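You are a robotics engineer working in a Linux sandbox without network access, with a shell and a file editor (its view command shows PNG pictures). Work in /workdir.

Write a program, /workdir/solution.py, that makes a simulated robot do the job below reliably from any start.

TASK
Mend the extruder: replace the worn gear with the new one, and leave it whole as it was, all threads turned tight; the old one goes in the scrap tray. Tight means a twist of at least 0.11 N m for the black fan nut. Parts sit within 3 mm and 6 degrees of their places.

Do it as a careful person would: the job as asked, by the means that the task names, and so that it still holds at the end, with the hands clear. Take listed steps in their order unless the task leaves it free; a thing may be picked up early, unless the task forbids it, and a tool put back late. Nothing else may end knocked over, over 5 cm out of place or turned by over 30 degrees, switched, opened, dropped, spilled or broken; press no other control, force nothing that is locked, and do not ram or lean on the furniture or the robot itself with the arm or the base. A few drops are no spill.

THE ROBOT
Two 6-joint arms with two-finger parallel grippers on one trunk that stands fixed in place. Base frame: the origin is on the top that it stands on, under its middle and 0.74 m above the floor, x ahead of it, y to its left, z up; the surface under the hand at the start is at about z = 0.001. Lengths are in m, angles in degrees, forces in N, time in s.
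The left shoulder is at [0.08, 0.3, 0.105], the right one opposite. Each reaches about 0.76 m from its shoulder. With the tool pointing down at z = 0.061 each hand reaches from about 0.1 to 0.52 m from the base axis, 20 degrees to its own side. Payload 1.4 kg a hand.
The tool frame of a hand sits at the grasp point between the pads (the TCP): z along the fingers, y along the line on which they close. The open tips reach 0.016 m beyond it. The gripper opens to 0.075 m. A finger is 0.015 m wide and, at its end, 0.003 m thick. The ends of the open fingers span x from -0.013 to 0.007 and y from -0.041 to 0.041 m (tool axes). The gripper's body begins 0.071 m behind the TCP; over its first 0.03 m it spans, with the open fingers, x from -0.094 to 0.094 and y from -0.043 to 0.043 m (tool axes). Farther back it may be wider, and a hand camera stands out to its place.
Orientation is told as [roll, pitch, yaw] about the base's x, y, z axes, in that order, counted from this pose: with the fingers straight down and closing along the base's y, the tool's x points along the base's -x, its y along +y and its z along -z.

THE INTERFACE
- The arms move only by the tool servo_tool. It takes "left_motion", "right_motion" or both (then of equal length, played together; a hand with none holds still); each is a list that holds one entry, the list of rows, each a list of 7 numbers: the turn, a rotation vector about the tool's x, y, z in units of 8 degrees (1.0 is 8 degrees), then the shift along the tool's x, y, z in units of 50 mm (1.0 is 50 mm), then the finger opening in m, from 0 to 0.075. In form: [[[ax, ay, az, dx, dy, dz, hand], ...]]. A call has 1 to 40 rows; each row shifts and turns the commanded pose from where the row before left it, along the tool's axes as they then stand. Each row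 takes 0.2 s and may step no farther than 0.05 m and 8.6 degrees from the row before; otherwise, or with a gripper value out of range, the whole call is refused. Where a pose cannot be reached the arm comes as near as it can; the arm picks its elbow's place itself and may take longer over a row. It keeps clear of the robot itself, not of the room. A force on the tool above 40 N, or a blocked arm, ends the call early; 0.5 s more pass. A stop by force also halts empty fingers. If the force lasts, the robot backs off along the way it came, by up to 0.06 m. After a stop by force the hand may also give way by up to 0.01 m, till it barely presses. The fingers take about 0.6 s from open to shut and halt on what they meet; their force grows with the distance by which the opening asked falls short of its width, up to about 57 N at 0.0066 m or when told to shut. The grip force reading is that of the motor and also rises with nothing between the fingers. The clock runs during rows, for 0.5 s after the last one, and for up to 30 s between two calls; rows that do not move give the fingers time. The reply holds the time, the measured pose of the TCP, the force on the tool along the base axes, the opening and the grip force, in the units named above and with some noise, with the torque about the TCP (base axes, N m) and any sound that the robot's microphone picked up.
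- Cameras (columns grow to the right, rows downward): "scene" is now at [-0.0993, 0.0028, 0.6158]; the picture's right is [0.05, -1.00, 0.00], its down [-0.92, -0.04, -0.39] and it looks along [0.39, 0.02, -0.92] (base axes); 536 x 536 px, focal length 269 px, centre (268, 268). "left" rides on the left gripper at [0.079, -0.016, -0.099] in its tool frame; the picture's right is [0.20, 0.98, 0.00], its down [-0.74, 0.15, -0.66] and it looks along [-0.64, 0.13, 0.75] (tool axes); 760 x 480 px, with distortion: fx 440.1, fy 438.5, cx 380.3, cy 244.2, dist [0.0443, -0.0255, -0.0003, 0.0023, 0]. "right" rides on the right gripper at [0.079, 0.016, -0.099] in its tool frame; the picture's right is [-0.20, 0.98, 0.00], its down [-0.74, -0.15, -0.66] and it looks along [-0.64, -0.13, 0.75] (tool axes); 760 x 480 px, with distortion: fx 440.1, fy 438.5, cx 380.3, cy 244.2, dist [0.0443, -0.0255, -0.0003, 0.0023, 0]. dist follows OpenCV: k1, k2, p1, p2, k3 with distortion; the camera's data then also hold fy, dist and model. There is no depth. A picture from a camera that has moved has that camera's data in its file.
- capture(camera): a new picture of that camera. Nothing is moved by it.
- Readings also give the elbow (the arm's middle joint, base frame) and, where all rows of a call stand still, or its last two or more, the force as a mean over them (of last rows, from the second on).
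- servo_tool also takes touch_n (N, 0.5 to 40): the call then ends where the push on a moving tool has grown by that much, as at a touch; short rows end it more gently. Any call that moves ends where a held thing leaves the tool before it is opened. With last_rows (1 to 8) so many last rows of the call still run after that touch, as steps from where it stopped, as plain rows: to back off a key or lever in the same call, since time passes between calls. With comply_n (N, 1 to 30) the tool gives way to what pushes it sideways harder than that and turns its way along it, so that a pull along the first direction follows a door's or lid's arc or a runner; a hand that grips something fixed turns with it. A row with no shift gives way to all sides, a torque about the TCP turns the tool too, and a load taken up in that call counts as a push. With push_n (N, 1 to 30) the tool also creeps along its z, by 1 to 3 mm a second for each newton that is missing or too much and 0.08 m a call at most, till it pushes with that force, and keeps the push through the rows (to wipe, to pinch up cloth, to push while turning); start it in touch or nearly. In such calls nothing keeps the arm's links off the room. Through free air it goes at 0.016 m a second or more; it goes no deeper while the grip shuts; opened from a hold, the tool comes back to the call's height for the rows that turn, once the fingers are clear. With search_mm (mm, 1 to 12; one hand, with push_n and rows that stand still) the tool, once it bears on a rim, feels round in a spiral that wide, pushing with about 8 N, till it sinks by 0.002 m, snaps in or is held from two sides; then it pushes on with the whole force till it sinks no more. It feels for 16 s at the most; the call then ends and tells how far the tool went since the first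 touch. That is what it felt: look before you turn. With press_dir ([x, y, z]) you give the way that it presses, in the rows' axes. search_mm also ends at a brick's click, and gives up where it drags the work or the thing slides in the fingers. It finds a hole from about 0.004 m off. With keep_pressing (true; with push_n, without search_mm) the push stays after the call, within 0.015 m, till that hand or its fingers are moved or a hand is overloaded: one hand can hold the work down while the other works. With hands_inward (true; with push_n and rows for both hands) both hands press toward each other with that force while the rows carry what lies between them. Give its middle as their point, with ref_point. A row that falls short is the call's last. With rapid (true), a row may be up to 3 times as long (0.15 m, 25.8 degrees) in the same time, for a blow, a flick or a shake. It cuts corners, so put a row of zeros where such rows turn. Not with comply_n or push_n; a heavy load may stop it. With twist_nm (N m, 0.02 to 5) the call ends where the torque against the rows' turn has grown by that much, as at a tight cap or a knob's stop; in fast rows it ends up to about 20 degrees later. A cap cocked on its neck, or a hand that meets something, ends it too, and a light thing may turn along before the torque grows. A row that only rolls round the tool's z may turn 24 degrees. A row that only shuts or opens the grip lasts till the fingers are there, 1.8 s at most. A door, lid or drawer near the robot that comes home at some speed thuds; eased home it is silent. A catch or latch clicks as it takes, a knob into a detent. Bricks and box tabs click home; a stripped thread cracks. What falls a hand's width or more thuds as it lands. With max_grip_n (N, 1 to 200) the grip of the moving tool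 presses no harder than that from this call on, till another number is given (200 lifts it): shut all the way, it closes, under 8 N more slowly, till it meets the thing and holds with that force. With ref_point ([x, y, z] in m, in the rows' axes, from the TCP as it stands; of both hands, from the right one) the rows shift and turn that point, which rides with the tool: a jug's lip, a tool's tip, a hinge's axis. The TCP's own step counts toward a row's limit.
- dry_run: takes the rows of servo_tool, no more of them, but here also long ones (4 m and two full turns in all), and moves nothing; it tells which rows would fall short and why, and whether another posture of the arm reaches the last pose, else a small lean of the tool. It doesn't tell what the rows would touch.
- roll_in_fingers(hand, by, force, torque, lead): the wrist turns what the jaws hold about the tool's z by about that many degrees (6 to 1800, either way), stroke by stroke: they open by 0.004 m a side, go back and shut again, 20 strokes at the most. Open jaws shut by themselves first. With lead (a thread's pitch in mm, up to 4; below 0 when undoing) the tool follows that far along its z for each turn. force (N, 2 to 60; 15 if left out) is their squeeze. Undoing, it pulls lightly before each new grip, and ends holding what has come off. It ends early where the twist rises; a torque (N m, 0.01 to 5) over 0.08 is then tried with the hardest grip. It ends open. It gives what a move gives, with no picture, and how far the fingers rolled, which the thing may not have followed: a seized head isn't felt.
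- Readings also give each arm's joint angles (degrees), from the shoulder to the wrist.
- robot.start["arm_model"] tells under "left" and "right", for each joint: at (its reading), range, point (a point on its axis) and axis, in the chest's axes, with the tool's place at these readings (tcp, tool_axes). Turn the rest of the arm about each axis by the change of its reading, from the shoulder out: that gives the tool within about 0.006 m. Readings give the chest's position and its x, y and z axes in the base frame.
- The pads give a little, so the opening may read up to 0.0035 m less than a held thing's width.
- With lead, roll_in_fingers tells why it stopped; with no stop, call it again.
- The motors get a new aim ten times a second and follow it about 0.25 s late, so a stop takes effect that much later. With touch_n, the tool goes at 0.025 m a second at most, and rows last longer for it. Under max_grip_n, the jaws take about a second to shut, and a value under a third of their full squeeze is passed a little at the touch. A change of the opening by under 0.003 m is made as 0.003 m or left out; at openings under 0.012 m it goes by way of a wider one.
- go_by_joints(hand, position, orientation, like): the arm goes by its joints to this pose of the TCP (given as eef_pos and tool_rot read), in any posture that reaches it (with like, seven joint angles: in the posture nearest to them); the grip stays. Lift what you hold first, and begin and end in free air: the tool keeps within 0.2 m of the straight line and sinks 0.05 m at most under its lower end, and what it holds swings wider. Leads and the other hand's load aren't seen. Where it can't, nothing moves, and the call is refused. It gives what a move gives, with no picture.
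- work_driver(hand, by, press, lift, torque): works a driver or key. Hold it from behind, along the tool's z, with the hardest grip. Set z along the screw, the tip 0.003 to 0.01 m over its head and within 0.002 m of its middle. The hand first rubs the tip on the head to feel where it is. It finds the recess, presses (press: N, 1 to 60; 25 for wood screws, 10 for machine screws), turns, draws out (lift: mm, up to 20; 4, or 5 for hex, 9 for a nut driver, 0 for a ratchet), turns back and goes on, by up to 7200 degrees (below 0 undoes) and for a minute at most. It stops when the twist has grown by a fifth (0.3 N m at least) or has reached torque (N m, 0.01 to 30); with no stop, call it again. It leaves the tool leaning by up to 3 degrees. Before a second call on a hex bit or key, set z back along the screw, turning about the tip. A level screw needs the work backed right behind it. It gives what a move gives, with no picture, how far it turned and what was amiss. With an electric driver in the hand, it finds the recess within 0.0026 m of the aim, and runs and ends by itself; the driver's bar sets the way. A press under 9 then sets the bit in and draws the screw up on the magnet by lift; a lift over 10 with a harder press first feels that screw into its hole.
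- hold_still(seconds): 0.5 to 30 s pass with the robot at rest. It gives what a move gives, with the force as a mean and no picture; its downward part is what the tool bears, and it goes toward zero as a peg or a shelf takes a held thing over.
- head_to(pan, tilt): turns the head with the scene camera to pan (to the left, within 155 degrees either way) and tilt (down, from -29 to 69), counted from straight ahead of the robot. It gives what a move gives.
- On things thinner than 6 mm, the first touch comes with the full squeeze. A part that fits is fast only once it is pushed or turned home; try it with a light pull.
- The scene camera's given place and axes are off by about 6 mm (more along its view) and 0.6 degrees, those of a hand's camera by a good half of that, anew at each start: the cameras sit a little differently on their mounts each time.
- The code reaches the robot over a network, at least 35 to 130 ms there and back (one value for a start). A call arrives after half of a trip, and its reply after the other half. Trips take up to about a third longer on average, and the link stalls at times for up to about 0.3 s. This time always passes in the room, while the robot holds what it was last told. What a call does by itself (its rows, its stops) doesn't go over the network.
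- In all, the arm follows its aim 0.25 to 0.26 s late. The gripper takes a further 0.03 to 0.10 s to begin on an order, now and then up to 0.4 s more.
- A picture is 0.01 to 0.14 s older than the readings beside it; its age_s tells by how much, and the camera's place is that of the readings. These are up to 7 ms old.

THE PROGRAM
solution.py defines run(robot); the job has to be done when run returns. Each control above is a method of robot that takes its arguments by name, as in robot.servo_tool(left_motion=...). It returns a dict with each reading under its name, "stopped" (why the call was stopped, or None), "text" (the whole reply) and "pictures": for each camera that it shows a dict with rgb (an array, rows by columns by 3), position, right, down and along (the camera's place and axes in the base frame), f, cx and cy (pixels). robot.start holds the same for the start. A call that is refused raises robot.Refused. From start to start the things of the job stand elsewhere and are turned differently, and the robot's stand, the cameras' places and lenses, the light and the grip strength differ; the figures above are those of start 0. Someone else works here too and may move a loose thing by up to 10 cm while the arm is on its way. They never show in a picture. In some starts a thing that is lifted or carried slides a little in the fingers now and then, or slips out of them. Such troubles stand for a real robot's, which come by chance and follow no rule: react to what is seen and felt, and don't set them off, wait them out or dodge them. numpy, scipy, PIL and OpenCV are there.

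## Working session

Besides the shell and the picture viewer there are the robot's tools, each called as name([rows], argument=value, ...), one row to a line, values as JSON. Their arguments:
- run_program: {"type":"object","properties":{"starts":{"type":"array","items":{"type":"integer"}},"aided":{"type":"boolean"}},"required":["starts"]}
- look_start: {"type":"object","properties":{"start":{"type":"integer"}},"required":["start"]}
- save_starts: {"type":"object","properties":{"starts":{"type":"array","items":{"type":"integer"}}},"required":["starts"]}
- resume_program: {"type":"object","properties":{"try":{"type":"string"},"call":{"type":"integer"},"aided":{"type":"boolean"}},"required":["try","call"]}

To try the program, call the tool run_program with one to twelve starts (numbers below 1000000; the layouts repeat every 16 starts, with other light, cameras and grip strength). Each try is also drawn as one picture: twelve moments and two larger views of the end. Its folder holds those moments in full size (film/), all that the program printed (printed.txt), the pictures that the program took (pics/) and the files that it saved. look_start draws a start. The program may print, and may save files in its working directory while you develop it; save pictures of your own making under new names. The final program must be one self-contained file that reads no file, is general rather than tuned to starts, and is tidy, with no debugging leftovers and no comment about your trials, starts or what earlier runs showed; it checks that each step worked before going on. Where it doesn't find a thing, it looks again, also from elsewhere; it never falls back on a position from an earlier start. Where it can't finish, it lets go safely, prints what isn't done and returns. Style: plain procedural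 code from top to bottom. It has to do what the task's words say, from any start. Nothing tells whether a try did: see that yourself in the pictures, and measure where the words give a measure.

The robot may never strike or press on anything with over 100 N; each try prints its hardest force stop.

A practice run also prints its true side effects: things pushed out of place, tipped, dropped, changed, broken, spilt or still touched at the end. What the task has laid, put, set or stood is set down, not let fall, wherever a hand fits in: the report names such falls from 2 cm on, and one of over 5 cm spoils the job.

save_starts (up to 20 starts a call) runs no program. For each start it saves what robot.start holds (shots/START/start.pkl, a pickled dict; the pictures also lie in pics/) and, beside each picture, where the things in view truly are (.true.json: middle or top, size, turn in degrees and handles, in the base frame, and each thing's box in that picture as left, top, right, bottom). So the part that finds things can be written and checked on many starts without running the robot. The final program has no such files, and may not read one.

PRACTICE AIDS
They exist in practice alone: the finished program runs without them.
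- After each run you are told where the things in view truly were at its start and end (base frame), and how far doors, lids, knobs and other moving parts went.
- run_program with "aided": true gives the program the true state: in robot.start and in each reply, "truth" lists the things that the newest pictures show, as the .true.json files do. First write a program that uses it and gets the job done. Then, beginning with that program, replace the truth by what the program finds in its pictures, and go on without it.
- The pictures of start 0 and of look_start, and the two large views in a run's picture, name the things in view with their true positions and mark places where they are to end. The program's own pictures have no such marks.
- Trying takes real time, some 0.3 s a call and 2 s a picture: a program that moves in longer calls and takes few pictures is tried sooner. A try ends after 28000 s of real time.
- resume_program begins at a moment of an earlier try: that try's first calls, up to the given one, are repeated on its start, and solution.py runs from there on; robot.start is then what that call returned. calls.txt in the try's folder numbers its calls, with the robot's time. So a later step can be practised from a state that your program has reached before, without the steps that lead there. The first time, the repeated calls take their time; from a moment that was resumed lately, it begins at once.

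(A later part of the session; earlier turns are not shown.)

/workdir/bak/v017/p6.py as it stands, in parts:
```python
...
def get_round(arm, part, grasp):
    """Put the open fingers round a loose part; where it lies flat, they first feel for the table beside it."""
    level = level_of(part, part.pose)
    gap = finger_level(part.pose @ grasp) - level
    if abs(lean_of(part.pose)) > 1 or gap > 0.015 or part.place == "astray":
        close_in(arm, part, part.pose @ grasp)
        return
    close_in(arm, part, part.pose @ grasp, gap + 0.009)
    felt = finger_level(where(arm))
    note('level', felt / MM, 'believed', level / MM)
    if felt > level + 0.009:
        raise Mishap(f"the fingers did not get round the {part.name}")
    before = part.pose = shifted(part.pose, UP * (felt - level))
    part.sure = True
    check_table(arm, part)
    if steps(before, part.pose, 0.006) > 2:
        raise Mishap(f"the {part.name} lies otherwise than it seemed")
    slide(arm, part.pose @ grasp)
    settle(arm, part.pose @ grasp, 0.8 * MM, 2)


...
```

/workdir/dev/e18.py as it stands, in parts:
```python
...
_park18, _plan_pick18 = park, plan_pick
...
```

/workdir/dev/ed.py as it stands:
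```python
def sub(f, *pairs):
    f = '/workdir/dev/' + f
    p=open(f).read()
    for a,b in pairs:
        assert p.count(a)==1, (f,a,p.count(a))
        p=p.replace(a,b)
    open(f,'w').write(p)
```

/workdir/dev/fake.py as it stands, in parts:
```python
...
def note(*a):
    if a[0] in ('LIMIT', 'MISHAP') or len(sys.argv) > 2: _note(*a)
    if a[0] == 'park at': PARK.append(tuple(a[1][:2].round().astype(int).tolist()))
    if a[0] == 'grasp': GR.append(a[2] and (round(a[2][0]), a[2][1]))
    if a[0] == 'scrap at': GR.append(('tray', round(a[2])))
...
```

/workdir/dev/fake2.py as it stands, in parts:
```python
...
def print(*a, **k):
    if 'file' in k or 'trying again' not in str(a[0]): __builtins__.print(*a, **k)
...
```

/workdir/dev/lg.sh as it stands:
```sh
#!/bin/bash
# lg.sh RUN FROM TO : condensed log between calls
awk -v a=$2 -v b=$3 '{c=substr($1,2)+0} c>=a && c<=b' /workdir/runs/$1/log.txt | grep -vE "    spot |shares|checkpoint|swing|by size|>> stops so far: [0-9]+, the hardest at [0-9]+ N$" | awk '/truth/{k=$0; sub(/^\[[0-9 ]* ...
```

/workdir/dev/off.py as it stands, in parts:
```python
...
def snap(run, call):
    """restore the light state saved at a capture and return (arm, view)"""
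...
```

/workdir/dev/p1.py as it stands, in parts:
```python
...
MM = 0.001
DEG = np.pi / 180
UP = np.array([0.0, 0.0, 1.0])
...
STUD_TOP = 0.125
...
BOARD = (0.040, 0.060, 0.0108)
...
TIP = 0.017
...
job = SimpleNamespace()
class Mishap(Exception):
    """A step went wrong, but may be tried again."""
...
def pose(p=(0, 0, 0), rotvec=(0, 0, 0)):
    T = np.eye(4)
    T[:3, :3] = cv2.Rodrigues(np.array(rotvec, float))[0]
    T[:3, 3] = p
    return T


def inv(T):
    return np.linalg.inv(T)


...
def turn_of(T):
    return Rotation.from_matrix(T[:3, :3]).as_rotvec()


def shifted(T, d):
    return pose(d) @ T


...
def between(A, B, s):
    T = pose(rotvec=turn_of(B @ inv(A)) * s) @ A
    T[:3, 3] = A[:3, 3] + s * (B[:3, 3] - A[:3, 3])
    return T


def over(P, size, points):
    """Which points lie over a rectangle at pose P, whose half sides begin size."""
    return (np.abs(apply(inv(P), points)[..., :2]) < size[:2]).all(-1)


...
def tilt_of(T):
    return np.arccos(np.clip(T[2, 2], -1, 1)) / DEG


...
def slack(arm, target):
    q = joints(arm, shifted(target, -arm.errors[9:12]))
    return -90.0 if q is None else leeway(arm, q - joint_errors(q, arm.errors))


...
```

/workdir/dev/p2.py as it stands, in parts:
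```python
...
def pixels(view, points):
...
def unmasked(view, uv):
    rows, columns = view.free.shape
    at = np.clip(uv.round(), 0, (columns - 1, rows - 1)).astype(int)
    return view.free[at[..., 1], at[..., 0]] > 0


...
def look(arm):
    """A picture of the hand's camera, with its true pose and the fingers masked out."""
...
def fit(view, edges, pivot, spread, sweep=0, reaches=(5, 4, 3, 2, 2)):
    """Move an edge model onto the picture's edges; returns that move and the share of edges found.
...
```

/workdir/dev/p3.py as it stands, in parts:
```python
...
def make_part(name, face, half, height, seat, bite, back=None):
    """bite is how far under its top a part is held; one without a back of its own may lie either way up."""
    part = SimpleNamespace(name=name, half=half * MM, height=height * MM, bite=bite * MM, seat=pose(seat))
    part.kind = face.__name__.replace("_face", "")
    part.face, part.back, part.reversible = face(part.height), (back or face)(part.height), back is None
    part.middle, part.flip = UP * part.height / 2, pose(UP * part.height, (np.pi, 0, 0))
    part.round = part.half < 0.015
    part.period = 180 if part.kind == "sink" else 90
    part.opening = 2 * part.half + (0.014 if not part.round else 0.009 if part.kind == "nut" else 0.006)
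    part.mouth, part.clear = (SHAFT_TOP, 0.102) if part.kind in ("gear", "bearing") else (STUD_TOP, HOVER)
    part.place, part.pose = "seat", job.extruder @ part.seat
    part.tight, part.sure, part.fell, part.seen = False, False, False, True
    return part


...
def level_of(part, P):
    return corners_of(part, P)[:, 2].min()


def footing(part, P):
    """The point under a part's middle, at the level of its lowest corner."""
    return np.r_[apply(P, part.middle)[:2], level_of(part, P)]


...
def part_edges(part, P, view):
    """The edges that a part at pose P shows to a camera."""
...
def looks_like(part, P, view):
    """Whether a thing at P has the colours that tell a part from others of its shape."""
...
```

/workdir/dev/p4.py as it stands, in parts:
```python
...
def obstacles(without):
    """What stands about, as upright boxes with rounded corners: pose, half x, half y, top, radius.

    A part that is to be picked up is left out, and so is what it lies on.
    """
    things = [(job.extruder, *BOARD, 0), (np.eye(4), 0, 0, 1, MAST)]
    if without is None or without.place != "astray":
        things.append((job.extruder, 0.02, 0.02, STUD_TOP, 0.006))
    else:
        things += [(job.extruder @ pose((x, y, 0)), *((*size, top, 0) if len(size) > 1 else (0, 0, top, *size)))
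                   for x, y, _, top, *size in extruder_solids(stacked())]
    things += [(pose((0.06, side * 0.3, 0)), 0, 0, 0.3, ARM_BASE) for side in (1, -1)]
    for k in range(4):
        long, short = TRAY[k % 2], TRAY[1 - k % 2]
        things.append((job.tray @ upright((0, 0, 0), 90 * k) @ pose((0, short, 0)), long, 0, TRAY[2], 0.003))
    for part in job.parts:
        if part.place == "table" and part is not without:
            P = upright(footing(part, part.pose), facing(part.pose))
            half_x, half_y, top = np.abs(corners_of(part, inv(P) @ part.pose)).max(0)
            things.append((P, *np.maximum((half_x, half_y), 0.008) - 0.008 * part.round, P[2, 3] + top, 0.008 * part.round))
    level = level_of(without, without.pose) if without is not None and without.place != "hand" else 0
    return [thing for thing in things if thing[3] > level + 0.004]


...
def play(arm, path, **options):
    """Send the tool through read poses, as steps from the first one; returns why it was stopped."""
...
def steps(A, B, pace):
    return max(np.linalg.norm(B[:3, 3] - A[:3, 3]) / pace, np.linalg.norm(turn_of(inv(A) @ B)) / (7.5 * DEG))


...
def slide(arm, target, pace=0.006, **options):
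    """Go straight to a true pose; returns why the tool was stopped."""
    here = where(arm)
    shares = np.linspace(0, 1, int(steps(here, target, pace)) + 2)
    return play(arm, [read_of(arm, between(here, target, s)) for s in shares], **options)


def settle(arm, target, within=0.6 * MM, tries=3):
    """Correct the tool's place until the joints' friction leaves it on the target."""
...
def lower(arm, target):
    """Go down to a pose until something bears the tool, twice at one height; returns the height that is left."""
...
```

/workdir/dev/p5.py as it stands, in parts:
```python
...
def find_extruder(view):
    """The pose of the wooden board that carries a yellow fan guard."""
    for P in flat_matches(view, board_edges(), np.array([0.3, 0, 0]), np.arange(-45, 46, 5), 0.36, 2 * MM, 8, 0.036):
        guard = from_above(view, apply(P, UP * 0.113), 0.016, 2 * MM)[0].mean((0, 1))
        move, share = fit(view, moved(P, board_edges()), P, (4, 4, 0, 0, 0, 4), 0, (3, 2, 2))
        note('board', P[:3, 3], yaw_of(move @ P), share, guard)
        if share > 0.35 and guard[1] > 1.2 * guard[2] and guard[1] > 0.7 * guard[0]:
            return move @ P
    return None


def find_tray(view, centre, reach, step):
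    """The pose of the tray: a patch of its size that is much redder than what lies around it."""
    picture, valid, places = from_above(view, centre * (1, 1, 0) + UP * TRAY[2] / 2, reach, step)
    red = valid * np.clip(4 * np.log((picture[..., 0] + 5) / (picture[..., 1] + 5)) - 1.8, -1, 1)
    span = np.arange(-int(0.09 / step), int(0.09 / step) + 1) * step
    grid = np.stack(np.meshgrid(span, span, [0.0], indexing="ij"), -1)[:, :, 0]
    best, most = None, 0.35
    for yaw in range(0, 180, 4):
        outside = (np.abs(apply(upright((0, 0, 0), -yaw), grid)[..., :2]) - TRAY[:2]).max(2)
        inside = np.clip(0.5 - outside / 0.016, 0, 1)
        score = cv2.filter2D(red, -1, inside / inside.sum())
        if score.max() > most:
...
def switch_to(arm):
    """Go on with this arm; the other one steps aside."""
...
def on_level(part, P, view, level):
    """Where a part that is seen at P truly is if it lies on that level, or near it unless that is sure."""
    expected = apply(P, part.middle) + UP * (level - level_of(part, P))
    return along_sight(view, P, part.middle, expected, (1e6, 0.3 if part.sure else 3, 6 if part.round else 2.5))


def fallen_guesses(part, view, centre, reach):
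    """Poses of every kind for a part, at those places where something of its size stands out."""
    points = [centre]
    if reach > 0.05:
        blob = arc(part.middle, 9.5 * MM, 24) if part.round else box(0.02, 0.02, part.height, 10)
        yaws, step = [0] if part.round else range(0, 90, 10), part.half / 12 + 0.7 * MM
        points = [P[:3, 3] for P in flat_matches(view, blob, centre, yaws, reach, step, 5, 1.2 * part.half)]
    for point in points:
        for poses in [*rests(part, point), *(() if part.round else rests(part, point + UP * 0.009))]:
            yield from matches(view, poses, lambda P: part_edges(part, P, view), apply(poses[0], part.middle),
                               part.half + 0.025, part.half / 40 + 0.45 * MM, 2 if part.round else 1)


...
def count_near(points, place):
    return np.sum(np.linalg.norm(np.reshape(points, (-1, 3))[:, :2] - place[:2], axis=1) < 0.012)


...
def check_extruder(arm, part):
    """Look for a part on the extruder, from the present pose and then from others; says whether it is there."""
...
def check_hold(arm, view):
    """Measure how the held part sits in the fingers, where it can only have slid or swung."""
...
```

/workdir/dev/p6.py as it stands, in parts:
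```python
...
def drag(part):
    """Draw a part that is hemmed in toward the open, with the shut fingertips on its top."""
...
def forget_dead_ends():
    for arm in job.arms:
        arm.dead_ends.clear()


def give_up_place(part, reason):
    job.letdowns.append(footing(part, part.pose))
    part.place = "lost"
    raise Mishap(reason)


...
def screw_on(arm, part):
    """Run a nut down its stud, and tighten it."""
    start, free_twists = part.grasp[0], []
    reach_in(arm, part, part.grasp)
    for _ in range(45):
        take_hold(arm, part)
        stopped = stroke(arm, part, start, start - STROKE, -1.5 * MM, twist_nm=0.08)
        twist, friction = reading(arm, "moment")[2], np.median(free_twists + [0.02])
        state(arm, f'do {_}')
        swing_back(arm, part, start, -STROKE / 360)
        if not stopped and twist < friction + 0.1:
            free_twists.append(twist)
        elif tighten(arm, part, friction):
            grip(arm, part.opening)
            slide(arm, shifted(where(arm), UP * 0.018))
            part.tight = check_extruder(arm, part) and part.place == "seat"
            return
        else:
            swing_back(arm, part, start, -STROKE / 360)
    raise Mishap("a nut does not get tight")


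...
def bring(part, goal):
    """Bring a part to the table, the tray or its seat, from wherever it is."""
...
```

```bash
cd /workdir; n=$(grep "SLIP new" runs/020_start150/log.txt | sed 's/\[\([0-9]*\) .*/\1/'); bash dev/lg.sh 020_start150 $n 1000 120 | grep -E "SLIP|MISHAP|PICK|SPOT|DRAG|level|truth new|DONE" | head -60; echo; bash dev/lg.sh 020_start150 1185 1225 130 | grep -v "sight\|HINTS\|lower"| head -40
```

```text
[413 729] SLIP new gear [-27.52 54.54 135.04]
[417 733] MISHAP the new gear slipped out of the fingers
[425 750] truth new gear [-150. 129.5 0. ] 81.0 0
[459 811] SPOT new gear [-148.84 131.78 0.35] tilt 0.0 1.041
[460 815] PICK left new gear table tilt 0.0 hand 23.66 40.0
[462 819] SPOT new gear [-149.4 132.72 0.15] tilt 0.0 1.051
[467 825] level 10.962 believed 0.154
[467 825] MISHAP the fingers did not get round the new gear
[502 916] SPOT new gear [-149.04 131.94 0.22] tilt 0.0 1.041
[519 959] PICK right new gear table tilt 0.0 hand 50.494 -34.0
[521 966] SPOT new gear [-146.26 141.19 2.37] tilt 0.0 0.939
[528 1004] PICK left new gear table tilt 0.0 hand 0.0 40.0
[530 1010] SPOT new gear [-149.45 131.5 2.24] tilt 0.0 1.0
[534 1022] PICK right new gear table tilt 0.0 hand 50.495 -34.0
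[537 1039] SPOT new gear [-145.52 138.85 3.27] tilt 0.0 0.939
[537 1039] MISHAP the new gear looks different each time
[548 1085] SPOT new gear [-150.04 143.65 1.57] tilt 0.0 1.04
[552 1102] PICK left new gear table tilt 0.0 hand 0.0 34.0
[554 1108] SPOT new gear [-149.23 132.03 1.47] tilt 0.0 1.0
[558 1121] PICK right new gear table tilt 0.0 hand 25.315 -40.0
[562 1138] SPOT new gear [-143.64 145.35 3.31] tilt 0.0 0.976
[567 1157] PICK left new gear table tilt 0.0 hand 0.0 34.0
[569 1163] SPOT new gear [-149.71 131.68 2.72] tilt 0.0 0.884
[569 1163] MISHAP the new gear looks different each time
[604 1255] SPOT new gear [-148.99 131.89 0.25] tilt 0.0 0.974
[607 1269] PICK right new gear table tilt 0.0 hand 25.315 -40.0
[610 1286] SPOT new gear [-143.06 146.98 2.93] tilt 0.0 0.976
[610 1286] DRAG left new gear [24.15 -6.47 0. ]
[618 1319] MISHAP the fingers cannot get at the new gear
[652 1413] SPOT new gear [-148.83 132.29 0.25] tilt 0.0 0.974
[653 1417] PICK left new gear table tilt 0.0 hand 23.657 40.0
[655 1421] SPOT new gear [-149.35 132.75 0.02] tilt 0.0 1.051
[659 1426] level 11.278 believed 0.022
[659 1426] MISHAP the fingers did not get round the new gear
[694 1516] SPOT new gear [-149.44 131.95 0.37] tilt 0.0 0.961
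[697 1529] PICK right new gear table tilt 0.0 hand 50.494 -34.0
[700 1546] SPOT new gear [-146.22 140.16 2.16] tilt 0.0 0.902
[700 1546] DRAG left new gear [24.15 -6.47 0. ]
[711 1586] MISHAP the fingers cannot get at the new gear
[719 1603] truth new gear [-157. 128.5 0. ] 83.0 0
[746 1677] SPOT new gear [-157.04 131.13 0.4 ] tilt 0.0 1.014
[749 1690] PICK right new gear table tilt 0.0 hand 50.496 -34.0
[752 1707] SPOT new gear [-153.75 140.26 2.34] tilt 0.0 0.939
[758 1744] PICK left new gear table tilt 0.0 hand 23.566 40.0
[760 1750] SPOT new gear [-157.23 131.25 1.9 ] tilt 0.0 1.0
[761 1751] PICK left new gear table tilt 0.0 hand 23.583 40.0
[763 1752] SPOT new gear [-157.21 131.62 1.51] tilt 0.0 1.065
[767 1757] level 10.883 believed 1.514
[767 1757] MISHAP the fingers did not get round the new gear
[802 1847] SPOT new gear [-156.98 131.15 0.3 ] tilt 0.0 1.014
[805 1858] PICK right new gear table tilt 0.0 hand 50.496 -34.0
[808 1876] SPOT new gear [-153.42 140.11 2.29] tilt 0.0 0.927
[809 1878] PICK right new gear table tilt 0.0 hand 50.561 -40.0
[811 1879] SPOT new gear [-151.03 140.83 4.19] tilt 0.0 0.97
[817 1887] level 7.775 believed 4.189
[818 1887] SPOT new gear [-146.03 128.12 7.67] tilt 0.0 0.941
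[818 1887] MISHAP the new gear lies otherwise than it seemed
[829 1924] SPOT new gear [-158.66 143.21 1.64] tilt 0.0 1.08
[829 1924] MISHAP the fingers cannot get at the new gear
[839 1957] SPOT new gear [-158.64 143.16 1.41] tilt 0.0 1.04

[1187 2563] SPOT far nut [ 36.36 -48.37 11.13] tilt 0.0 0.854
[1187 2563] truth black fan nut [ 37. -54.5 11. ] -32.0 0
[1187 2563] truth black fan nut [ 40. 118.5 2. ] -7.0 0
[1190 2568] level 12.384 believed 11.132
[1191 2568] SPOT far nut [ 37.33 -48.46 12.4 ] tilt 0.0 0.942
[1191 2568] truth black fan nut [ 37. -54.5 11. ] -32.0 0
[1191 2568] truth black fan nut [ 40. 118.5 2. ] -7.0 0
[1194 2571] round far nut tip [ 34.74 -46.51 17.31] yaw -49.7 F [ 0. -0.7 0.5] Mz -0.02 g 0.029 0.0 
[1197 2573] hold far nut 0.833 [ 1.31 -1.65 4.68] [-0. 0. 0.] at [ 38.52 -49.52 27.4 ] tilt 0.312
[1197 2573] truth black fan nut [ 38. -54.5 21. ] -25.0 1
[1197 2573] truth black fan nut [ 40. 118.5 2. ] -7.0 0
[1197 2573] park at [-100. -70. 1.] 117.335 tilt 0.0 hand 75.0 34.755
[1200 2588] hold far nut 0.833 [-0.05 0.02 0.02] [ 0. -0. 0.] at [-99.97 -71.19 24.71] tilt 0.396
[1200 2588] truth black fan nut [-101. -70.5 20. ] 165.0 5
[1200 2588] truth black fan nut [ 40. 118.5 2. ] -7.0 0
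[1203 2592] MISHAP something is in the way of the far nut
[1204 2593] park at [-70. -90. 1.] 111.777 tilt 0.0 hand 75.0 34.755
[1206 2595] hold far nut 0.8 [ 0. -0. 0.02] [ 0. -0. 0.] at [-69.89 -90.63 24.01] tilt 0.095
[1206 2595] truth black fan nut [-69. -89.5 19. ] 160.0 5
[1206 2595] truth black fan nut [ 40. 118.5 2. ] -7.0 0
[1209 2598] MISHAP something is in the way of the far nut
[1210 2600] park at [ -20. -120. 1.] -47.261 tilt 0.0 hand -75.0 34.755
[1213 2612] hold far nut 0.867 [0.01 0.01 0.01] [-0. 0. 0.] at [ -20.02 -120.55 24.44] tilt 0.801
[1213 2612] truth black fan nut [ -15. -128.5 18. ] 1.0 1
[1213 2612] truth black fan nut [ 40. 118.5 2. ] -7.0 0
[1216 2615] MISHAP something is in the way of the far nut
[1217 2617] park at [-150. -70. 1.] 124.729 tilt 0.0 hand 75.0 34.755
[1220 2635] hold far nut 0.839 [ 2.21 -1.43 -1.39] [-2.34 -3.71 0.02] at [-148.1 -74.32 23.45] tilt 4.286
[1220 2635] truth black fan nut [-148. -76.5 18. ] 172.0 5
[1220 2635] truth black fan nut [ 40. 118.5 2. ] -7.0 0
```

```bash
cd /workdir; bash dev/lg.sh 020_start143 290 303 130 | grep -v "sight\|HINTS"| tail -12; echo; bash dev/lg.sh 020_start141 1015 1028 130 | grep -v "sight\|HINTS"| tail -12; echo;  n=$(grep "SLIP cover" runs/020_start144/log.txt | sed 's/\[\([0-9]*\) .*/\1/'); bash dev/lg.sh 020_start144 $n $((n+150)) 120 | grep -E "SLIP|MISHAP|PICK|SPOT|DRAG|level|truth ext|DONE" | head -30
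```

```text
[293 571] CLING? heat sink [0.91 0.39] False
[293 571] truth heat sink [-0. -0.5 86.5] -90.0 0
[295 572] hold fan 0.92 [1.1 0.1 0.28] [-0. -0. 0.4] at [ 0.43 0.3 131.75] tilt 0.265
[295 572] truth cooling fan [ -0. 0.5 132. ] -90.0 0
[295 572] park at [ -70. -110. 1.] -34.969 tilt 0.0 hand 25.0 0.121
[297 577] hold fan 0.895 [-0.02 -0.08 0.02] [-0.01 0.01 0.01] at [ -70.66 -111.1 24.02] tilt 0.342
[297 577] truth cooling fan [ -71. -107.5 23. ] -126.0 0
[298 578] SLIP fan [ -69.91 -109.7 10.95]
[302 582] lower 21.6 tip [ -70.57 -109. 12.93] yaw -35.3 F [-1.1 1.2 0. ] Mz 0.03 g 0.04 28.0 
[302 582] MISHAP something is in the way of the fan
[303 584] park at [-20. 130. 1.] -14.801 tilt 0.0 hand -0.0 0.121

[1019 2286] lower -0.1 tip [-36.13 44.04 15.7 ] yaw -39.7 F [-0.5 0.7 -0.2] Mz -0.01 g 0.026 0.1 
[1019 2286] round bearing tip [-36.13 44.04 15.7 ] yaw -39.7 F [-0.5 0.7 -0.2] Mz -0.01 g 0.026 0.1 
[1022 2289] hold bearing 0.75 [-2.82 2.19 0.66] [16.73 20.15 0.11] at [-40.55 48.14 23.77] tilt 26.206
[1022 2289] park at [ 58.2 156.43 8.97] 113.218 tilt 90.0 hand 75.694 23.836
[1024 2299] hold bearing 0.75 [ 0.49 0.57 -2.69] [17.65 -8.93 0.02] at [ 57.31 156.22 28.68] tilt 70.285
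[1026 2301] lower 21.1 tip [ 60.23 161.51 14.49] yaw 63.3 F [-0.1 -0.2 -0.8] Mz 0.0 g 0.015 28.4 touch
[1027 2302] lower 21.3 tip [ 60.03 161.16 14.73] yaw 63.3 F [-1. 0.3 -0.3] Mz -0.01 g 0.015 28.6 touch
[1027 2302] MISHAP something is in the way of the bearing
[1028 2304] park at [19.56 90.01 1.89] 48.633 tilt 6.38 hand 25.036 -40.0

[327 620] SLIP cover [122.84 40.67 60.12]
[331 626] MISHAP the cover slipped out of the fingers
[339 646] truth extruder cover [114. 53.5 6. ] -159.0 180
[339 646] SPOT cover [114.85 53.79 2.37] tilt 0.0 0.984
[339 646] MISHAP the fingers cannot get at the cover
[346 664] SPOT cover [114.87 53.79 2.8 ] tilt 0.0 0.952
[346 664] DRAG left cover [-17.68 17.68 0. ]
[351 675] MISHAP the fingers cannot get at the cover
[359 694] truth extruder cover [113. 54.5 6. ] -159.0 180
[359 694] SPOT cover [114.08 55.11 2.6 ] tilt 0.0 0.912
[359 694] DRAG left cover [-17.68 17.68 0. ]
[364 705] MISHAP the fingers cannot get at the cover
[372 724] SPOT cover [113.42 55.25 2.68] tilt 0.0 0.888
[372 724] DRAG left cover [-17.68 17.68 0. ]
[378 736] MISHAP the fingers cannot get at the cover
[386 755] truth extruder cover [112. 55.5 6. ] -159.0 180
[386 755] SPOT cover [112.83 55.99 2.94] tilt 0.0 0.84
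[386 755] DRAG left cover [-17.68 17.68 0. ]
[391 766] MISHAP the fingers cannot get at the cover
[399 786] truth extruder cover [111. 56.5 6. ] -159.0 180
[399 786] SPOT cover [111.39 57.17 3.84] tilt 0.0 0.768
[409 821] SPOT cover [113.61 58.76 3.07] tilt 0.0 0.792
[411 824] DRAG left cover [-24.15 6.47 0. ]
[417 837] MISHAP the fingers cannot get at the cover
[425 856] truth extruder cover [110. 56.5 6. ] -159.0 180
[425 856] SPOT cover [110.18 57.69 2.82] tilt 0.0 0.752
[429 880] SPOT cover [111.38 59.49 3.51] tilt 0.0 0.816
[430 882] PICK left cover tray tilt 0.0 hand -123.246 -0.0
[432 888] SPOT cover [107.38 59.18 4.34] tilt 0.0 0.894
[439 898] level 6.763 believed 4.336
```

```bash
cd /workdir/dev; grep -n "def check_hold" -A36 p5.py | grep -n "note\|draw\|truth" | cut -c1-220; cat > _t.py <<'EOF'
from off import *
import re
def hyps(arm, view):
    part=arm.held
    hinge, start = view.tool @ pose((0, 0, TIP - part.bite / 2)), view.tool @ arm.hold
    out=[]
    for sink, swing in ((0, 0), (3, 0), (0, 12), (0, -12), (3, 12), (3, -12), (6, 0), (0, 25), (0, -25), (-3, 0)):
        P = hinge @ pose(UP * sink * MM, (0, swing * DEG, 0)) @ inv(hinge) @ start
        spread = (1.5, 0.5, 2, 0.1, 4, 0.1 if part.round else 1)
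        move, share = fit(view, part_edges(part, P, view), hinge, spread, 0, (5, 3, 2, 2))
        sw = turn_of(inv(hinge) @ move @ P @ inv(start) @ hinge)[1]/DEG
        out.append('%.2f/%d/t%d'%(share,sw,tilt_of(move@P)))
    return out
for run in sorted(glob.glob('/workdir/runs/020_*'))+sorted(glob.glob('/workdir/runs/018_*')):
    name=os.path.basename(run); lines=open(run+'/log.txt').read().split('\n')
    for i,l in enumerate(lines):
        m=re.match(r'\[(\d+) \d+\]\s+hold (\D+) ([\d.]+) \[(.*?)\] \[(.*?)\]',l)
        if not m: continue
        rot=np.array(m.group(5).split(),float)
        if np.linalg.norm(rot)>8:
            tr=[x.split(']')[-1] for x in lines[i+1:i+3] if 'truth' in x]
            try:
                arm,view=snap(name,int(m.group(1)))
            except Exception as e: print(e); continue
            print(name[-3:],m.group(1),m.group(2),'rot',int(np.linalg.norm(rot)),'est',l.split('tilt')[-1],'truth',tr,'lean',int(180-tilt_of(view.tool)))
            print('    ',*hyps(arm,view))
EOF
python3 _t.py
```

```text
15:387-        note('HOLD NOT SEEN', most)
18:390-    note('   swing', swing / DEG)
25:397-    note('   by size', (apply(seen, top) - expected) / MM, 'slid' if slid else '')
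27:399-    note('hold', part.name, most, (seen - start)[:3, 3] / MM, turn_of(seen @ inv(start)) / DEG, 'at', rel(seen), 'tilt', tilt_of(seen)); truth(part)
28:400-    draw(view, part_edges(part, seen, view), 'hold')
141 1022 bearing rot 26 est  26.206 truth [] lean 39
     0.62/0/t0 0.21/3/t3 0.69/9/t9 0.46/-6/t6 0.54/17/t17 0.30/-13/t13 0.22/1/t1 0.75/26/t26 0.27/-19/t19 0.33/0/t0
141 1024 bearing rot 19 est  70.285 truth [] lean 23
     0.71/0/t89 0.52/-8/t81 0.14/8/t98 0.75/-19/t70 0.28/4/t94 0.59/-8/t81 0.45/0/t89 0.13/21/t111 0.62/-25/t64 0.62/3/t93
142 605 bearing rot 8 est  8.214 truth [' -85.0 177'] lean 33
     0.64/2/t2 0.30/0/t0 0.91/8/t8 0.31/-8/t8 0.50/13/t13 0.24/-11/t11 0.22/0/t0 0.40/25/t25 0.17/-21/t21 0.43/-1/t1
144 563 bearing rot 10 est  10.281 truth [' -153.0 0'] lean 39
     0.44/-1/t1 0.31/1/t1 0.75/10/t10 0.26/-10/t10 0.74/13/t13 0.23/-11/t11 0.23/0/t0 0.83/26/t26 0.24/-22/t22 0.45/2/t3
144 640 heat sink rot 8 est  7.847 truth [' -161.0 0'] lean 0
     0.51/0/t0 0.61/-4/t4 0.66/1/t1 0.73/-8/t7 0.48/10/t10 0.63/-11/t11 0.51/-2/t2 0.42/18/t19 0.42/-25/t25 0.85/0/t0
148 550 bearing rot 26 est  26.272 truth [' -143.0 180'] lean 40
     0.53/-1/t1 0.26/2/t3 0.58/11/t11 0.27/-10/t10 0.41/10/t10 0.22/-12/t12 0.25/-7/t7 0.71/26/t26 0.16/-23/t23 0.50/4/t4
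148 552 bearing rot 25 est  64.118 truth [' -64.0 115'] lean 23
     0.72/0/t89 0.44/-8/t81 0.14/11/t101 0.41/-10/t79 0.32/7/t97 0.45/-11/t78 0.50/0/t89 0.22/21/t111 0.74/-25/t64 0.79/0/t89
148 558 bearing rot 27 est  27.352 truth [' -119.0 179'] lean 40
     0.55/-2/t2 0.30/8/t8 0.58/10/t10 0.51/-2/t2 0.59/13/t13 0.22/-11/t10 0.24/0/t0 0.75/27/t27 0.24/-20/t20 0.57/4/t4
148 570 bearing rot 19 est  70.178 truth [' -80.0 116'] lean 21
     0.60/-1/t88 0.59/-4/t85 0.14/6/t95 0.76/-19/t70 0.25/6/t96 0.57/-14/t75 0.60/-4/t85 0.22/20/t109 0.62/-27/t62 0.54/4/t94
127 453 bearing rot 10 est  10.756 truth [' -42.0 0'] lean 39
     0.45/0/t0 0.20/-1/t1 0.72/10/t10 0.29/-12/t12 0.24/11/t11 0.20/-12/t12 0.19/1/t1 0.58/29/t29 0.24/-22/t22 0.44/0/t0
127 482 bearing rot 8 est  8.151 truth [' -120.0 0'] lean 0
     0.50/0/t0 0.38/5/t5 0.60/8/t8 0.54/-5/t5 0.31/12/t12 0.18/-13/t13 0.20/1/t1 0.39/20/t20 0.27/-24/t25 0.48/0/t0
```

```bash
cd /workdir; cat runs/01[4-8]_*/log.txt runs/020_*/log.txt | grep ">>" | sed 's/^\[[0-9 ]*\] *>> //' | tr '|' '\n' | sed 's/^ *//; s/ *$//; s/[0-9][0-9.]*/N/g; s/left\|right/S/g' | cut -c1-150 | sort | uniq -c | sort -rn | head -30; grep -n "def plan_pick" -A16 dev/p6.py; grep -n "def pick_loose" -A32 dev/p6.py; grep -n "def spot(" -A40 dev/p5.py
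```

```text
   1873 stops so far: N, the hardest at N N
    199 stops so far: N
    199 hardest press of base, trunk or arm so far: N N
    132 heard: thud
     89 stopped in row N (S hand): the torque grew by the amount asked; the commanded pose is now the measured one
     67 stopped in row N (S hand): it sank and bears again, or is held from two sides; the commanded pose is now the measured one
     33 S hand out of reach, approached as far as the arm can: row N (row N: the arm would meet the robot's body; short by N m and N degrees)
     30 the S tool went since the first touch: [N, -N, -N]
     17 the S tool went since the first touch: [-N, N, -N]
     16 the S forearm leant on something, up to N N
     15 the S tool went since the first touch: [-N, -N, -N]
     15 stopped in row N (S hand): the held thing S the tool; the commanded pose is now the measured one
     14 the S tool went since the first touch: [N, N, -N]
     12 stopped in row N (S hand): the force on the tool passed its limit at N N (the readings are from after the stop); the commanded pose is now the measure
      7 S hand out of reach, approached as far as the arm can: row N (row N: joint N at its end (N is at the shoulder); short by N m and N degrees)
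      6 S hand out of reach, approached as far as the arm can: row N (row N: the arm can't take that pose from this posture; short by N m and N degrees)
      3 the S tool went since the first touch: [-N, -N, N]
      2 the S tool went since the first touch: [N, -N, N]
      1 the S tool went since the first touch: [-N, N, N]
      1 stopped in row N (S hand): the force on the tool passed its limit at N N (the readings are from after th
      1 stopped in row N (S hand): the arm was blocked (forearm on something outside); the commanded pose is now the measured one
      1 heard: thud, thud
76:def plan_pick(part):
77-    """The arm and its hand's pose for picking up a loose part; in a tight spot, the fingers may be stopped short."""
78-    for short, least in ((0, 0.5), (0, 0.25), (0.008, 0.2)):
79-        for arm in sorted(job.arms, key=lambda arm: len(arm.dead_ends) // 3):
80-            for options in grasps_of(arm, part, part.pose):
81-                best = first_good(options, lambda T: pick_merit(arm, part, T, short), least)
82-                if best is not None:
83-                    return arm, best
84-    forget_dead_ends()
85-    if count_near(job.letdowns, footing(part, part.pose)):
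86-        drag(part)
87-    give_up_place(part, f"the fingers cannot get at the {part.name}")
88-
89-
90-def drag(part):
91-    """Draw a part that is hemmed in toward the open, with the shut fingertips on its top."""
92-    place, ways = footing(part, part.pose), arc((0, 0, 0), 0.025, 12)[:, :3]
228:def pick_loose(part):
229-    """Pick up a part from wherever it lies, with the arm that can get at it."""
230-    for _ in range(3):
231-        arm, T = plan_pick(part)
232-        switch_to(arm)
233-        grip(arm, part.opening + 0.004)
234-        grasp, believed = inv(part.pose) @ T, part.pose
235-        note('PICK', arm.side, part.name, part.place, 'tilt', tilt_of(part.pose), 'hand', wrapped(facing(T) - bearing_of(arm, T[:3, 3])), np.arcsin(T[2, 0]) / DEG)
236-        try:
237-            travel(arm, shifted(T, UP * 0.035))
238-            check_table(arm, part)
239-            if steps(believed, part.pose, 0.008) < 1:
240-                get_round(arm, part, grasp)
241-                state(arm, 'round ' + part.name)
242-                take_hold(arm, part)
243-                break
244-        except Mishap:
245-            if not dead_end(arm, T):
246-                arm.dead_ends.append(T)
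247-            part.place = "lost"
248-            raise
249-    else:
250-        arm.dead_ends.append(T)
251-        give_up_place(part, f"the {part.name} looks different each time")
252-    rise = max(0.012, part.clear - level_of(part, part.pose)) if part.place == "astray" else 0.012
253-    carry(arm, part)
254-    slide(arm, shifted(where(arm), UP * rise), touch_n=15)
255-    if tilt_of(part.pose) < 3:
256-        check_hold(arm, look(arm))
257-
258-
259-def clings(arm, below):
260-    """Try to strip the next part off the held one with a nudge sideways; says whether it still hangs on."""
213:def spot(part, view, centre, reach, wary=False):
214-    """The pose of a part that lies on about the level of centre, within reach of it, or None; and how well it fits."""
215-    others = [other for other in job.parts if other is not part
216-              and (other.place in ("table", "tray") or other.kind == part.kind == "nut" and other.place != "lost")]
217-    yaws = [0] if part.round else np.arange(0, part.period, 7.5)
218-    guesses = flat_matches(view, part.face, centre, yaws, reach, 0.8 * MM, 12 if reach > 0.05 else 4)
219-    guesses += [stood(part, part.pose, centre), *fallen_guesses(part, view, centre, reach)]
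220-    on_top = centre[2] > 0.04
221-    best, most = None, 0.68 if on_top and part.place == "lost" else 0.6
222-    for guess in guesses:
223-        seen, share = fit_part(part, guess, view)
224-        P = on_level(part, seen, view, BOARD[2])
225-        if on_top or part.place != "lost" or not over(job.extruder, BOARD, footing(part, P)):
226-            P = on_level(part, seen, view, centre[2])
227-        P, place = alike(part, P, part.pose, not part.round and not shown_end(part, P, view)), footing(part, P)
228-        unmoved = np.linalg.norm((place - centre)[:2]) < 0.008 and P[:3, 2] @ part.pose[:3, 2] > 0.95
229-        expected = unmoved and part.place != "lost"
230-        apart = [(np.linalg.norm((place - footing(other, other.pose))[:2]), other) for other in others]
231-        share += expected * (0.2 if part.sure else 0.08) - 0.15 * any(gap < 1.2 * other.half for gap, other in apart)
232-        taken = any(gap < 0.012 and other.round == part.round for gap, other in apart)
233-        share -= doubt(part, place) if wary else 0
234-        x, y, _ = apply(inv(job.extruder), place)
235-        in_motor = part.place == "lost" and not on_top and over(job.extruder, MOTOR, place)
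236-        possible = np.hypot(x, y) < (0.04 if on_top else 0.36) and x < LEAFLET and not in_motor
237-        if share > 0.55: note('   spot', part.name, (place - job.extruder[:3, 3]) / MM, yaw_of(P), 'tilt', tilt_of(P), share, taken, possible, looks_like(part, P, view))
238-        if share > most and possible and (expected or not taken and looks_like(part, P, view)):
239-            best, most = P, share
240-    if best is not None: draw(view, part_edges(part, best, view), 'far' if reach > 0.05 else 'spot'); note('  SPOT', part.name, (footing(part, best) - job.extruder[:3, 3]) / MM, 'tilt', tilt_of(best), most)
241-    return best, most
242-
243-
244-def take_note(part, P, view):
245-    """Note a part's pose, and whether it lies on the table, in the tray or astray on top of the extruder."""
246-    place = footing(part, P)
247-    red, green, _ = ring_colour(view, pose(place), 1.4 * part.half + 0.006)
248-    in_tray = over(job.tray, TRAY, place) and red > 1.4 * green
249-    part.place, part.pose = "astray" if place[2] > 0.04 else "tray" if in_tray else "table", P
250-    part.seen = True
251-
252-
253-def spot_threaded(part, view):
```

```bash
cd /workdir; grep -c "leant\|robot's body" runs/020_*/log.txt | tr '\n' ' '; grep -n "leant\|robot's body\|blocked" runs/020_*/log.txt | cut -c1-200 | head; cd dev; grep -n "def set_down" -A24 p6.py; grep -n "def close_in" -A8 p6.py; grep -n "def settle" -A14 p4.py; grep -n "def changes" -A26 p5.py; grep -n "plan_pick" *.py
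```

```text
runs/020_start140/log.txt:0 runs/020_start141/log.txt:0 runs/020_start142/log.txt:0 runs/020_start143/log.txt:0 runs/020_start144/log.txt:0 runs/020_start145/log.txt:0 runs/020_start146/log.txt:0 runs/020_start147/log.txt:0 runs/020_start148/log.txt:0 runs/020_start149/log.txt:0 runs/020_start150/log.txt:0 runs/020_start151/log.txt:1 runs/020_start151/log.txt:461:[521 975]    >> left hand out of reach, approached as far as the arm can: row 3 (row 3: the arm would meet the robot's body; short by 0.003 m and 0.0 degrees)
370:def set_down(arm, P):
371-    """Lower the held part to pose P until it stands, let go, and see where it is."""
372-    part = arm.held
373-    travel(arm, shifted(P @ inv(arm.hold), UP * 0.022))
374-    if arm.hold_seen:
375-        check_hold(arm, look(arm))
376-        slide(arm, shifted(P @ inv(arm.hold), UP * 0.01))
377-    if lower(arm, shifted(P @ inv(arm.hold), UP * -0.012)) > (0.02 if arm.hold_seen else 0.028):
378-        job.letdowns.append(footing(part, P))
379-        raise Mishap(f"something is in the way of the {part.name}")
380-    part.sure = arm.hold_seen and tilt_of(P) < 15
381-    release(arm, "table" if part.sure else "lost")
382-    part.pose = stood(part, flattened(part.pose, np.zeros(3)), footing(part, part.pose))
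383-    slide(arm, shifted(where(arm), UP * 0.035))
384-    if part.sure:
385-        check_table(arm, part)
386-    else:
387-        search(part)
388-
389-
390-def ways_down(arm):
391-    """Poses at the origin in which the held part may be let go, the hand at yaw 0; the most upright come first."""
392-    part, ways = arm.held, []
393-    for lean in range(-54, 55, 2):
394-        P = hand_pose((0, 0, 0), 0, lean) @ arm.hold
130:def close_in(arm, part, target, deeper=0.0):
131-    """Lower the open fingers round a part to a pose, or deeper; returns the height that is left."""
132-    above = shifted(target, UP * (corners_of(part, part.pose)[:, 2].max() + 0.005 - finger_level(target)))
133-    slide(arm, above)
134-    settle(arm, above, 0.8 * MM, 2)
135-    return lower(arm, shifted(target, UP * -deeper))
136-
137-
138-def take_hold(arm, part, force=GRIP):
208:def settle(arm, target, within=0.6 * MM, tries=3):
209-    """Correct the tool's place until the joints' friction leaves it on the target."""
210-    for attempt in range(tries + 1):
211-        here = where(arm)
212-        miss = np.linalg.norm(tip_of(target) - tip_of(here))
213-        if miss < within and np.linalg.norm(turn_of(target @ inv(here))) < max(0.6 * DEG, 10 * within):
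214-            return True
215-        if attempt < tries:
216-            A, B = read_pose(arm), read_of(arm, between(here, target, 0.6 if attempt and miss < 2 * MM else 1))
217-            play(arm, [between(A, B, s) for s in np.linspace(0, 1, int(steps(A, B, 0.01)) + 2)] + [B, B])
218-    return False
219-
220-
221-def lower(arm, target):
222-    """Go down to a pose until something bears the tool, twice at one height; returns the height that is left."""
311:def changes(arm, part):
312-    """Compare the head's picture with the first one; returns the points of the table where a lost part may be."""
313-    travel(arm, arm.aside)
314-    view, centre = capture("scene"), job.extruder[:3, 3]
315-    view.smooth = np.abs(view.smooth - job.first_sight)
316-    tower = np.vstack([box(0.022, 0.022, z, 2, inset=-0.01)[:, :3] for z in (0.04, STUD_TOP)])
317-    mask_out(view, apply(job.extruder, tower), 1)
318-    picture, in_sight, places = from_above(view, centre + UP * 0.005, 0.36, 2 * MM)
319-    for other in job.parts:
320-        if other.place in ("table", "tray"):
321-            mask_out(view, corners_of(other, other.pose), 2)
322-    changed = (picture.max(2) > 14) & unmasked(view, pixels(view, places))
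323-    _, _, sizes, middles = cv2.connectedComponentsWithStats(changed.astype(np.uint8))
324-    patches = [places[int(row), int(column)] for column, row in middles[1:][sizes[1:, cv2.CC_STAT_AREA] > 8]]
325-    behind = centre + (centre - view.pose[:3, 3]) * 0.16
326-    last = part.pose[:3, 3]
327-    points = [*sorted(patches, key=lambda point: np.linalg.norm(point - last))[:6], last, behind]
328-    note('HINTS', *[((p - centre)[:2] / MM).round() for p in points], len(patches)); cv2.imwrite(f'diff_{DBG.calls:04d}.jpg', np.clip(picture * 4, 0, 255).astype(np.uint8) // (2 - unmasked(view, pixels(view, places)))[..., None].astype(np.uint8))
329-    job.changed, job.unseen = places[changed], places[~in_sight]
330-    return [point * (1, 1, 0) + UP * FLOOR for point in points]
331-
332-
333-def scan(arm, part, turn, points, reach, wary=True):
334-    """Look for a part round some points of the table and on top of the extruder; says whether it was found."""
335-    switch_to(arm)
336-    grip(arm, OPEN)
337-    top = max([0.055] + [P[2, 3] + other.height for other, P in stacked() if not other.round])
e18.py:2:_park18, _plan_pick18 = park, plan_pick
e18.py:26:def plan_pick(part):
e18.py:33:    return _plan_pick18(part)
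p6.py:76:def plan_pick(part):
p6.py:231:        arm, T = plan_pick(part)
```

```bash
cd /workdir/dev; cat > _e.py <<'EOF'
from ed import sub
sub('p4.py',
('''            play(arm, [between(A, B, s) for s in np.linspace(0, 1, int(steps(A, B, 0.01)) + 2)] + [B, B])
''','''            if play(arm, [between(A, B, s) for s in np.linspace(0, 1, int(steps(A, B, 0.01)) + 2)] + [B, B]):
                break
'''),
('''        things.append((job.extruder, 0.02, 0.02, STUD_TOP, 0.006))
''','''        things += [(job.extruder, 0.02, 0.02, STUD_TOP, 0.006), (job.extruder, 0.003, 0.029, 0.066, 0.003)]
'''))
sub('p5.py',
('''def fallen_guesses(''','''def plates_about(part):
    """The other plates that lie flat on the table, each as its pose and its half sides and top."""
    return [(other.pose, (other.half, other.half, level_of(other, other.pose) + other.height)) for other in job.parts
            if other is not part and other.place == "table" and not other.round and abs(other.pose[2, 2]) > 0.99]


def on_its_bed(part, P, view, level):
    """Where a part that is seen at P truly is; a lost one may lie on the board or on a plate, above that level."""
    if part.place == "lost" and level < 0.04:
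        for bed, size in [(job.extruder, BOARD), *plates_about(part)]:
            raised = on_level(part, P, view, size[2])
            if over(bed, size, footing(part, raised)):
                return raised
    return on_level(part, P, view, level)


def fallen_guesses('''),
('''        P = on_level(part, seen, view, BOARD[2])
        if on_top or part.place != "lost" or not over(job.extruder, BOARD, footing(part, P)):
            P = on_level(part, seen, view, centre[2])
''','''        P = on_its_bed(part, seen, view, centre[2])
'''),
('''        taken = any(gap < 0.012 and other.round == part.round for gap, other in apart)
''','''        taken = any(gap < 0.012 and other.round == part.round and (part.round or looks_like(other, other.pose, view))
                    for gap, other in apart)
'''),
('''    """Note a part's pose, and whether it lies on the table, in the tray or astray on top of the extruder."""''',
 '''    """Note a part's pose, and whether it lies on the table, in the tray or astray on top of something."""'''),
('''    part.place, part.pose = "astray" if place[2] > 0.04 else "tray" if in_tray else "table", P
''','''    astray = place[2] > 0.04 or any(over(bed, size, place) and place[2] > 0.6 * size[2] for bed, size in plates_about(part))
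    part.place, part.pose = "astray" if astray else "tray" if in_tray else "table", P
'''),
('''    changed = (picture.max(2) > 14) & unmasked(view, pixels(view, places))
''','''    uncovered, last = unmasked(view, pixels(view, places)), part.pose[:3, 3]
    changed = uncovered & (picture.max(2) > 14)
'''),
('''    last = part.pose[:3, 3]
    points''','''    points'''),
('''    job.changed, job.unseen = places[changed], places[~in_sight]
''','''    fell_here = part.fell & (np.linalg.norm((places - last)[..., :2], axis=2) < 0.06)
    job.changed, job.unseen = places[changed], places[~in_sight | fell_here & ~uncovered]
'''),
('''((0, 0), (3, 0), (0, 12), (0, -12), (3, 12), (3, -12), (6, 0), (0, 25), (0, -25), (-3, 0))''',
 '''((0, 0), (3, 0), (-3, 0), (6, 0), (0, 12), (0, -12), (3, 12), (3, -12), (0, 25), (0, -25))'''),
('''hinge, spread, 0, (5, 3, 2, 2))
''','''hinge, spread, 0, (5, 3, 2, 2))
        share -= 0.008 * abs(swing)
'''))
sub('p3.py',('''    part.tight, part.sure, part.fell, part.seen = False, False, False, True
''','''    part.tight, part.sure, part.fell, part.cleared, part.seen = False, False, False, False, True
'''))
sub('p6.py',
('''def plan_pick(part):
    """The arm and its hand's pose for picking up a loose part; in a tight spot, the fingers may be stopped short."""
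    for short, least in ((0, 0.5), (0, 0.25), (0.008, 0.2)):
        for arm in sorted(job.arms, key=lambda arm: len(arm.dead_ends) // 3):
''','''def plan_pick(part, arms):
    """The arm and hand pose for picking up a loose part, or None; in a tight spot, the fingers may stop short."""
    for short, least in ((0, 0.5), (0, 0.25), (0.008, 0.2)):
        for arm in arms:
'''),
('''    forget_dead_ends()
    if count_near(job.letdowns, footing(part, part.pose)):
        drag(part)
    give_up_place(part, f"the fingers cannot get at the {part.name}")
''','''    return None


def make_room(part):
    """Free a part that the fingers cannot get at: carry a neighbour away, or else drag the part itself."""
    for other in job.parts:
        gap = np.linalg.norm((footing(other, other.pose) - footing(part, part.pose))[:2]) - part.half - other.half
        if other is not part and other.place == "table" and not other.cleared and gap < 0.03 and plan_pick(other, job.arms):
            other.place, other.cleared = "astray", True
            note('CLEAR', other.name)
            bring(other, "table")
            return
    drag(part)
'''),
('''    for _ in range(3):
        arm, T = plan_pick(part)
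        switch_to(arm)
''','''    arms = sorted(job.arms, key=lambda arm: len(arm.dead_ends) // 3)
    for _ in range(3):
        plan = plan_pick(part, arms)
        if plan is None:
            forget_dead_ends()
            if count_near(job.letdowns, footing(part, part.pose)):
                make_room(part)
            give_up_place(part, f"the fingers cannot get at the {part.name}")
        arm, T = plan
        arms.sort(key=lambda other: other is not arm)
        switch_to(arm)
'''),
('''    rise = max(0.012, part.clear - level_of(part, part.pose)) if part.place == "astray" else 0.012
''','''    level = level_of(part, part.pose)
    rise = max(0.012, part.clear - level) if level > 0.04 else 0.012
'''),
('''    slide(arm, above)
    settle(arm, above, 0.8 * MM, 2)
''','''    if slide(arm, above, touch_n=15):
        raise Mishap(f"the hand met something above the {part.name}")
    settle(arm, above, 0.8 * MM, 2)
'''),
('''        check_hold(arm, look(arm))
        slide(arm, shifted(P @ inv(arm.hold), UP * 0.01))
    if lower(arm, shifted(P @ inv(arm.hold), UP * -0.012)) > (0.02 if arm.hold_seen else 0.028):
''','''        check_hold(arm, look(arm))
        if slack(arm, P @ inv(arm.hold)) < -1 or slide(arm, shifted(P @ inv(arm.hold), UP * 0.01), touch_n=15):
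            raise Mishap(f"the {part.name} has shifted in the fingers")
    height_known = arm.hold_seen and tilt_of(P @ inv(arm.hold)) > 155
    if lower(arm, shifted(P @ inv(arm.hold), UP * -0.012)) > (0.02 if height_known else 0.028):
'''),
('''            part.tight = check_extruder(arm, part) and part.place == "seat"
''','''            part.tight = check_extruder(arm, part) and part.place == "seat"
'''))
sub('e18.py',('def plan_pick(part):','def plan_pick(part, arms):'),('return _plan_pick18(part)','return _plan_pick18(part, arms)'))
EOF
python3 _e.py; grep -n "def tighten" -A36 p6.py; grep -n "def run" -A32 p6.py; grep -n "RESUME" *.py | cut -c1-200
```

```text
352:def tighten(arm, part, friction):
353-    """Turn a nut on in small steps with the hardest grip; says whether its twist has reached TIGHT."""
354-    take_hold(arm, part, 200)
355-    twists = [0.0]
356-    for yaw in part.grasp[0] - np.arange(0, STROKE, 7.5):
357-        stroke(arm, part, yaw, yaw - 7.5)
358-        twists.append(reading(arm, "moment")[2] - friction)
359-        if np.mean(twists[-2:]) >= TIGHT:
360-            break
361-    note('twists', np.array(twists), 'friction', friction)
362-    return np.mean(twists[-2:]) >= TIGHT
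363-
364-
365-def screw_on(arm, part):
366-    """Run a nut down its stud, and tighten it."""
367-    start, free_twists = part.grasp[0], []
368-    reach_in(arm, part, part.grasp)
369-    for _ in range(45):
370-        take_hold(arm, part)
371-        stopped = stroke(arm, part, start, start - STROKE, -1.5 * MM, twist_nm=0.08)
372-        twist, friction = reading(arm, "moment")[2], np.median(free_twists + [0.02])
373-        state(arm, f'do {_}')
374-        swing_back(arm, part, start, -STROKE / 360)
375-        if not stopped and twist < friction + 0.1:
376-            free_twists.append(twist)
377-        elif tighten(arm, part, friction):
378-            grip(arm, part.opening)
379-            slide(arm, shifted(where(arm), UP * 0.018))
380-            part.tight = check_extruder(arm, part) and part.place == "seat"
381-            return
382-        else:
383-            swing_back(arm, part, start, -STROKE / 360)
384-    raise Mishap("a nut does not get tight")
385-
386-
387-# ---------------------------------------------------------------- putting down
388-
626:def run(robot):
627-    job.robot, job.reply, job.letdowns, job.arm = robot, robot.start, [], None
628-    job.robot = Counting(robot)
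629-    to_do = [("extruder", "view")]
630-    try:
631-        left, right = make_arm("left"), make_arm("right")
632-        spread_arms((left, right))
633-        survey()
634-        job.arms = (left, right) if job.extruder[1, 3] > -0.007 else (right, left)
635-        job.arm = job.arms[0]
636-        new, worn, *stack = job.parts
637-        to_do = [(new, "table")] + [(part, "table") for part in stack[::-1]] + [(worn, "tray"), (new, "seat")]
638-        to_do += [(part, "seat") for part in stack]
639-        calibrate(job.arm)
640-        plan_grasps(job.arm)
641-        while to_do:
642-            bring(*to_do[0])
643-            to_do.pop(0)
644-        print("The extruder is mended.")
645-    except Exception as problem:
646-        note('EXC', __import__('traceback').format_exc())
647-        left_undone = ", ".join(f"{getattr(part, 'name', part)} to {goal}" for part, goal in to_do)
648-        print(f"Stopped: {problem}. Not done: {left_undone}.")
649-    if job.arm is not None:
650-        leave(job.arm)
build.py:6:    extra=f"\nRESUME_CALL={call}\nRESUME_STATE={base64.b64encode(open(f'/workdir/runs/{run}/state_{call}.pkl','rb').read())!r}\n"
mk.py:20:        src += f"\nRESUME_CALL={call}\nRESUME_STATE={base64.b64encode(open(f'/workdir/runs/{run}/state_{call}.pkl','rb').read())!r}\n"
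```

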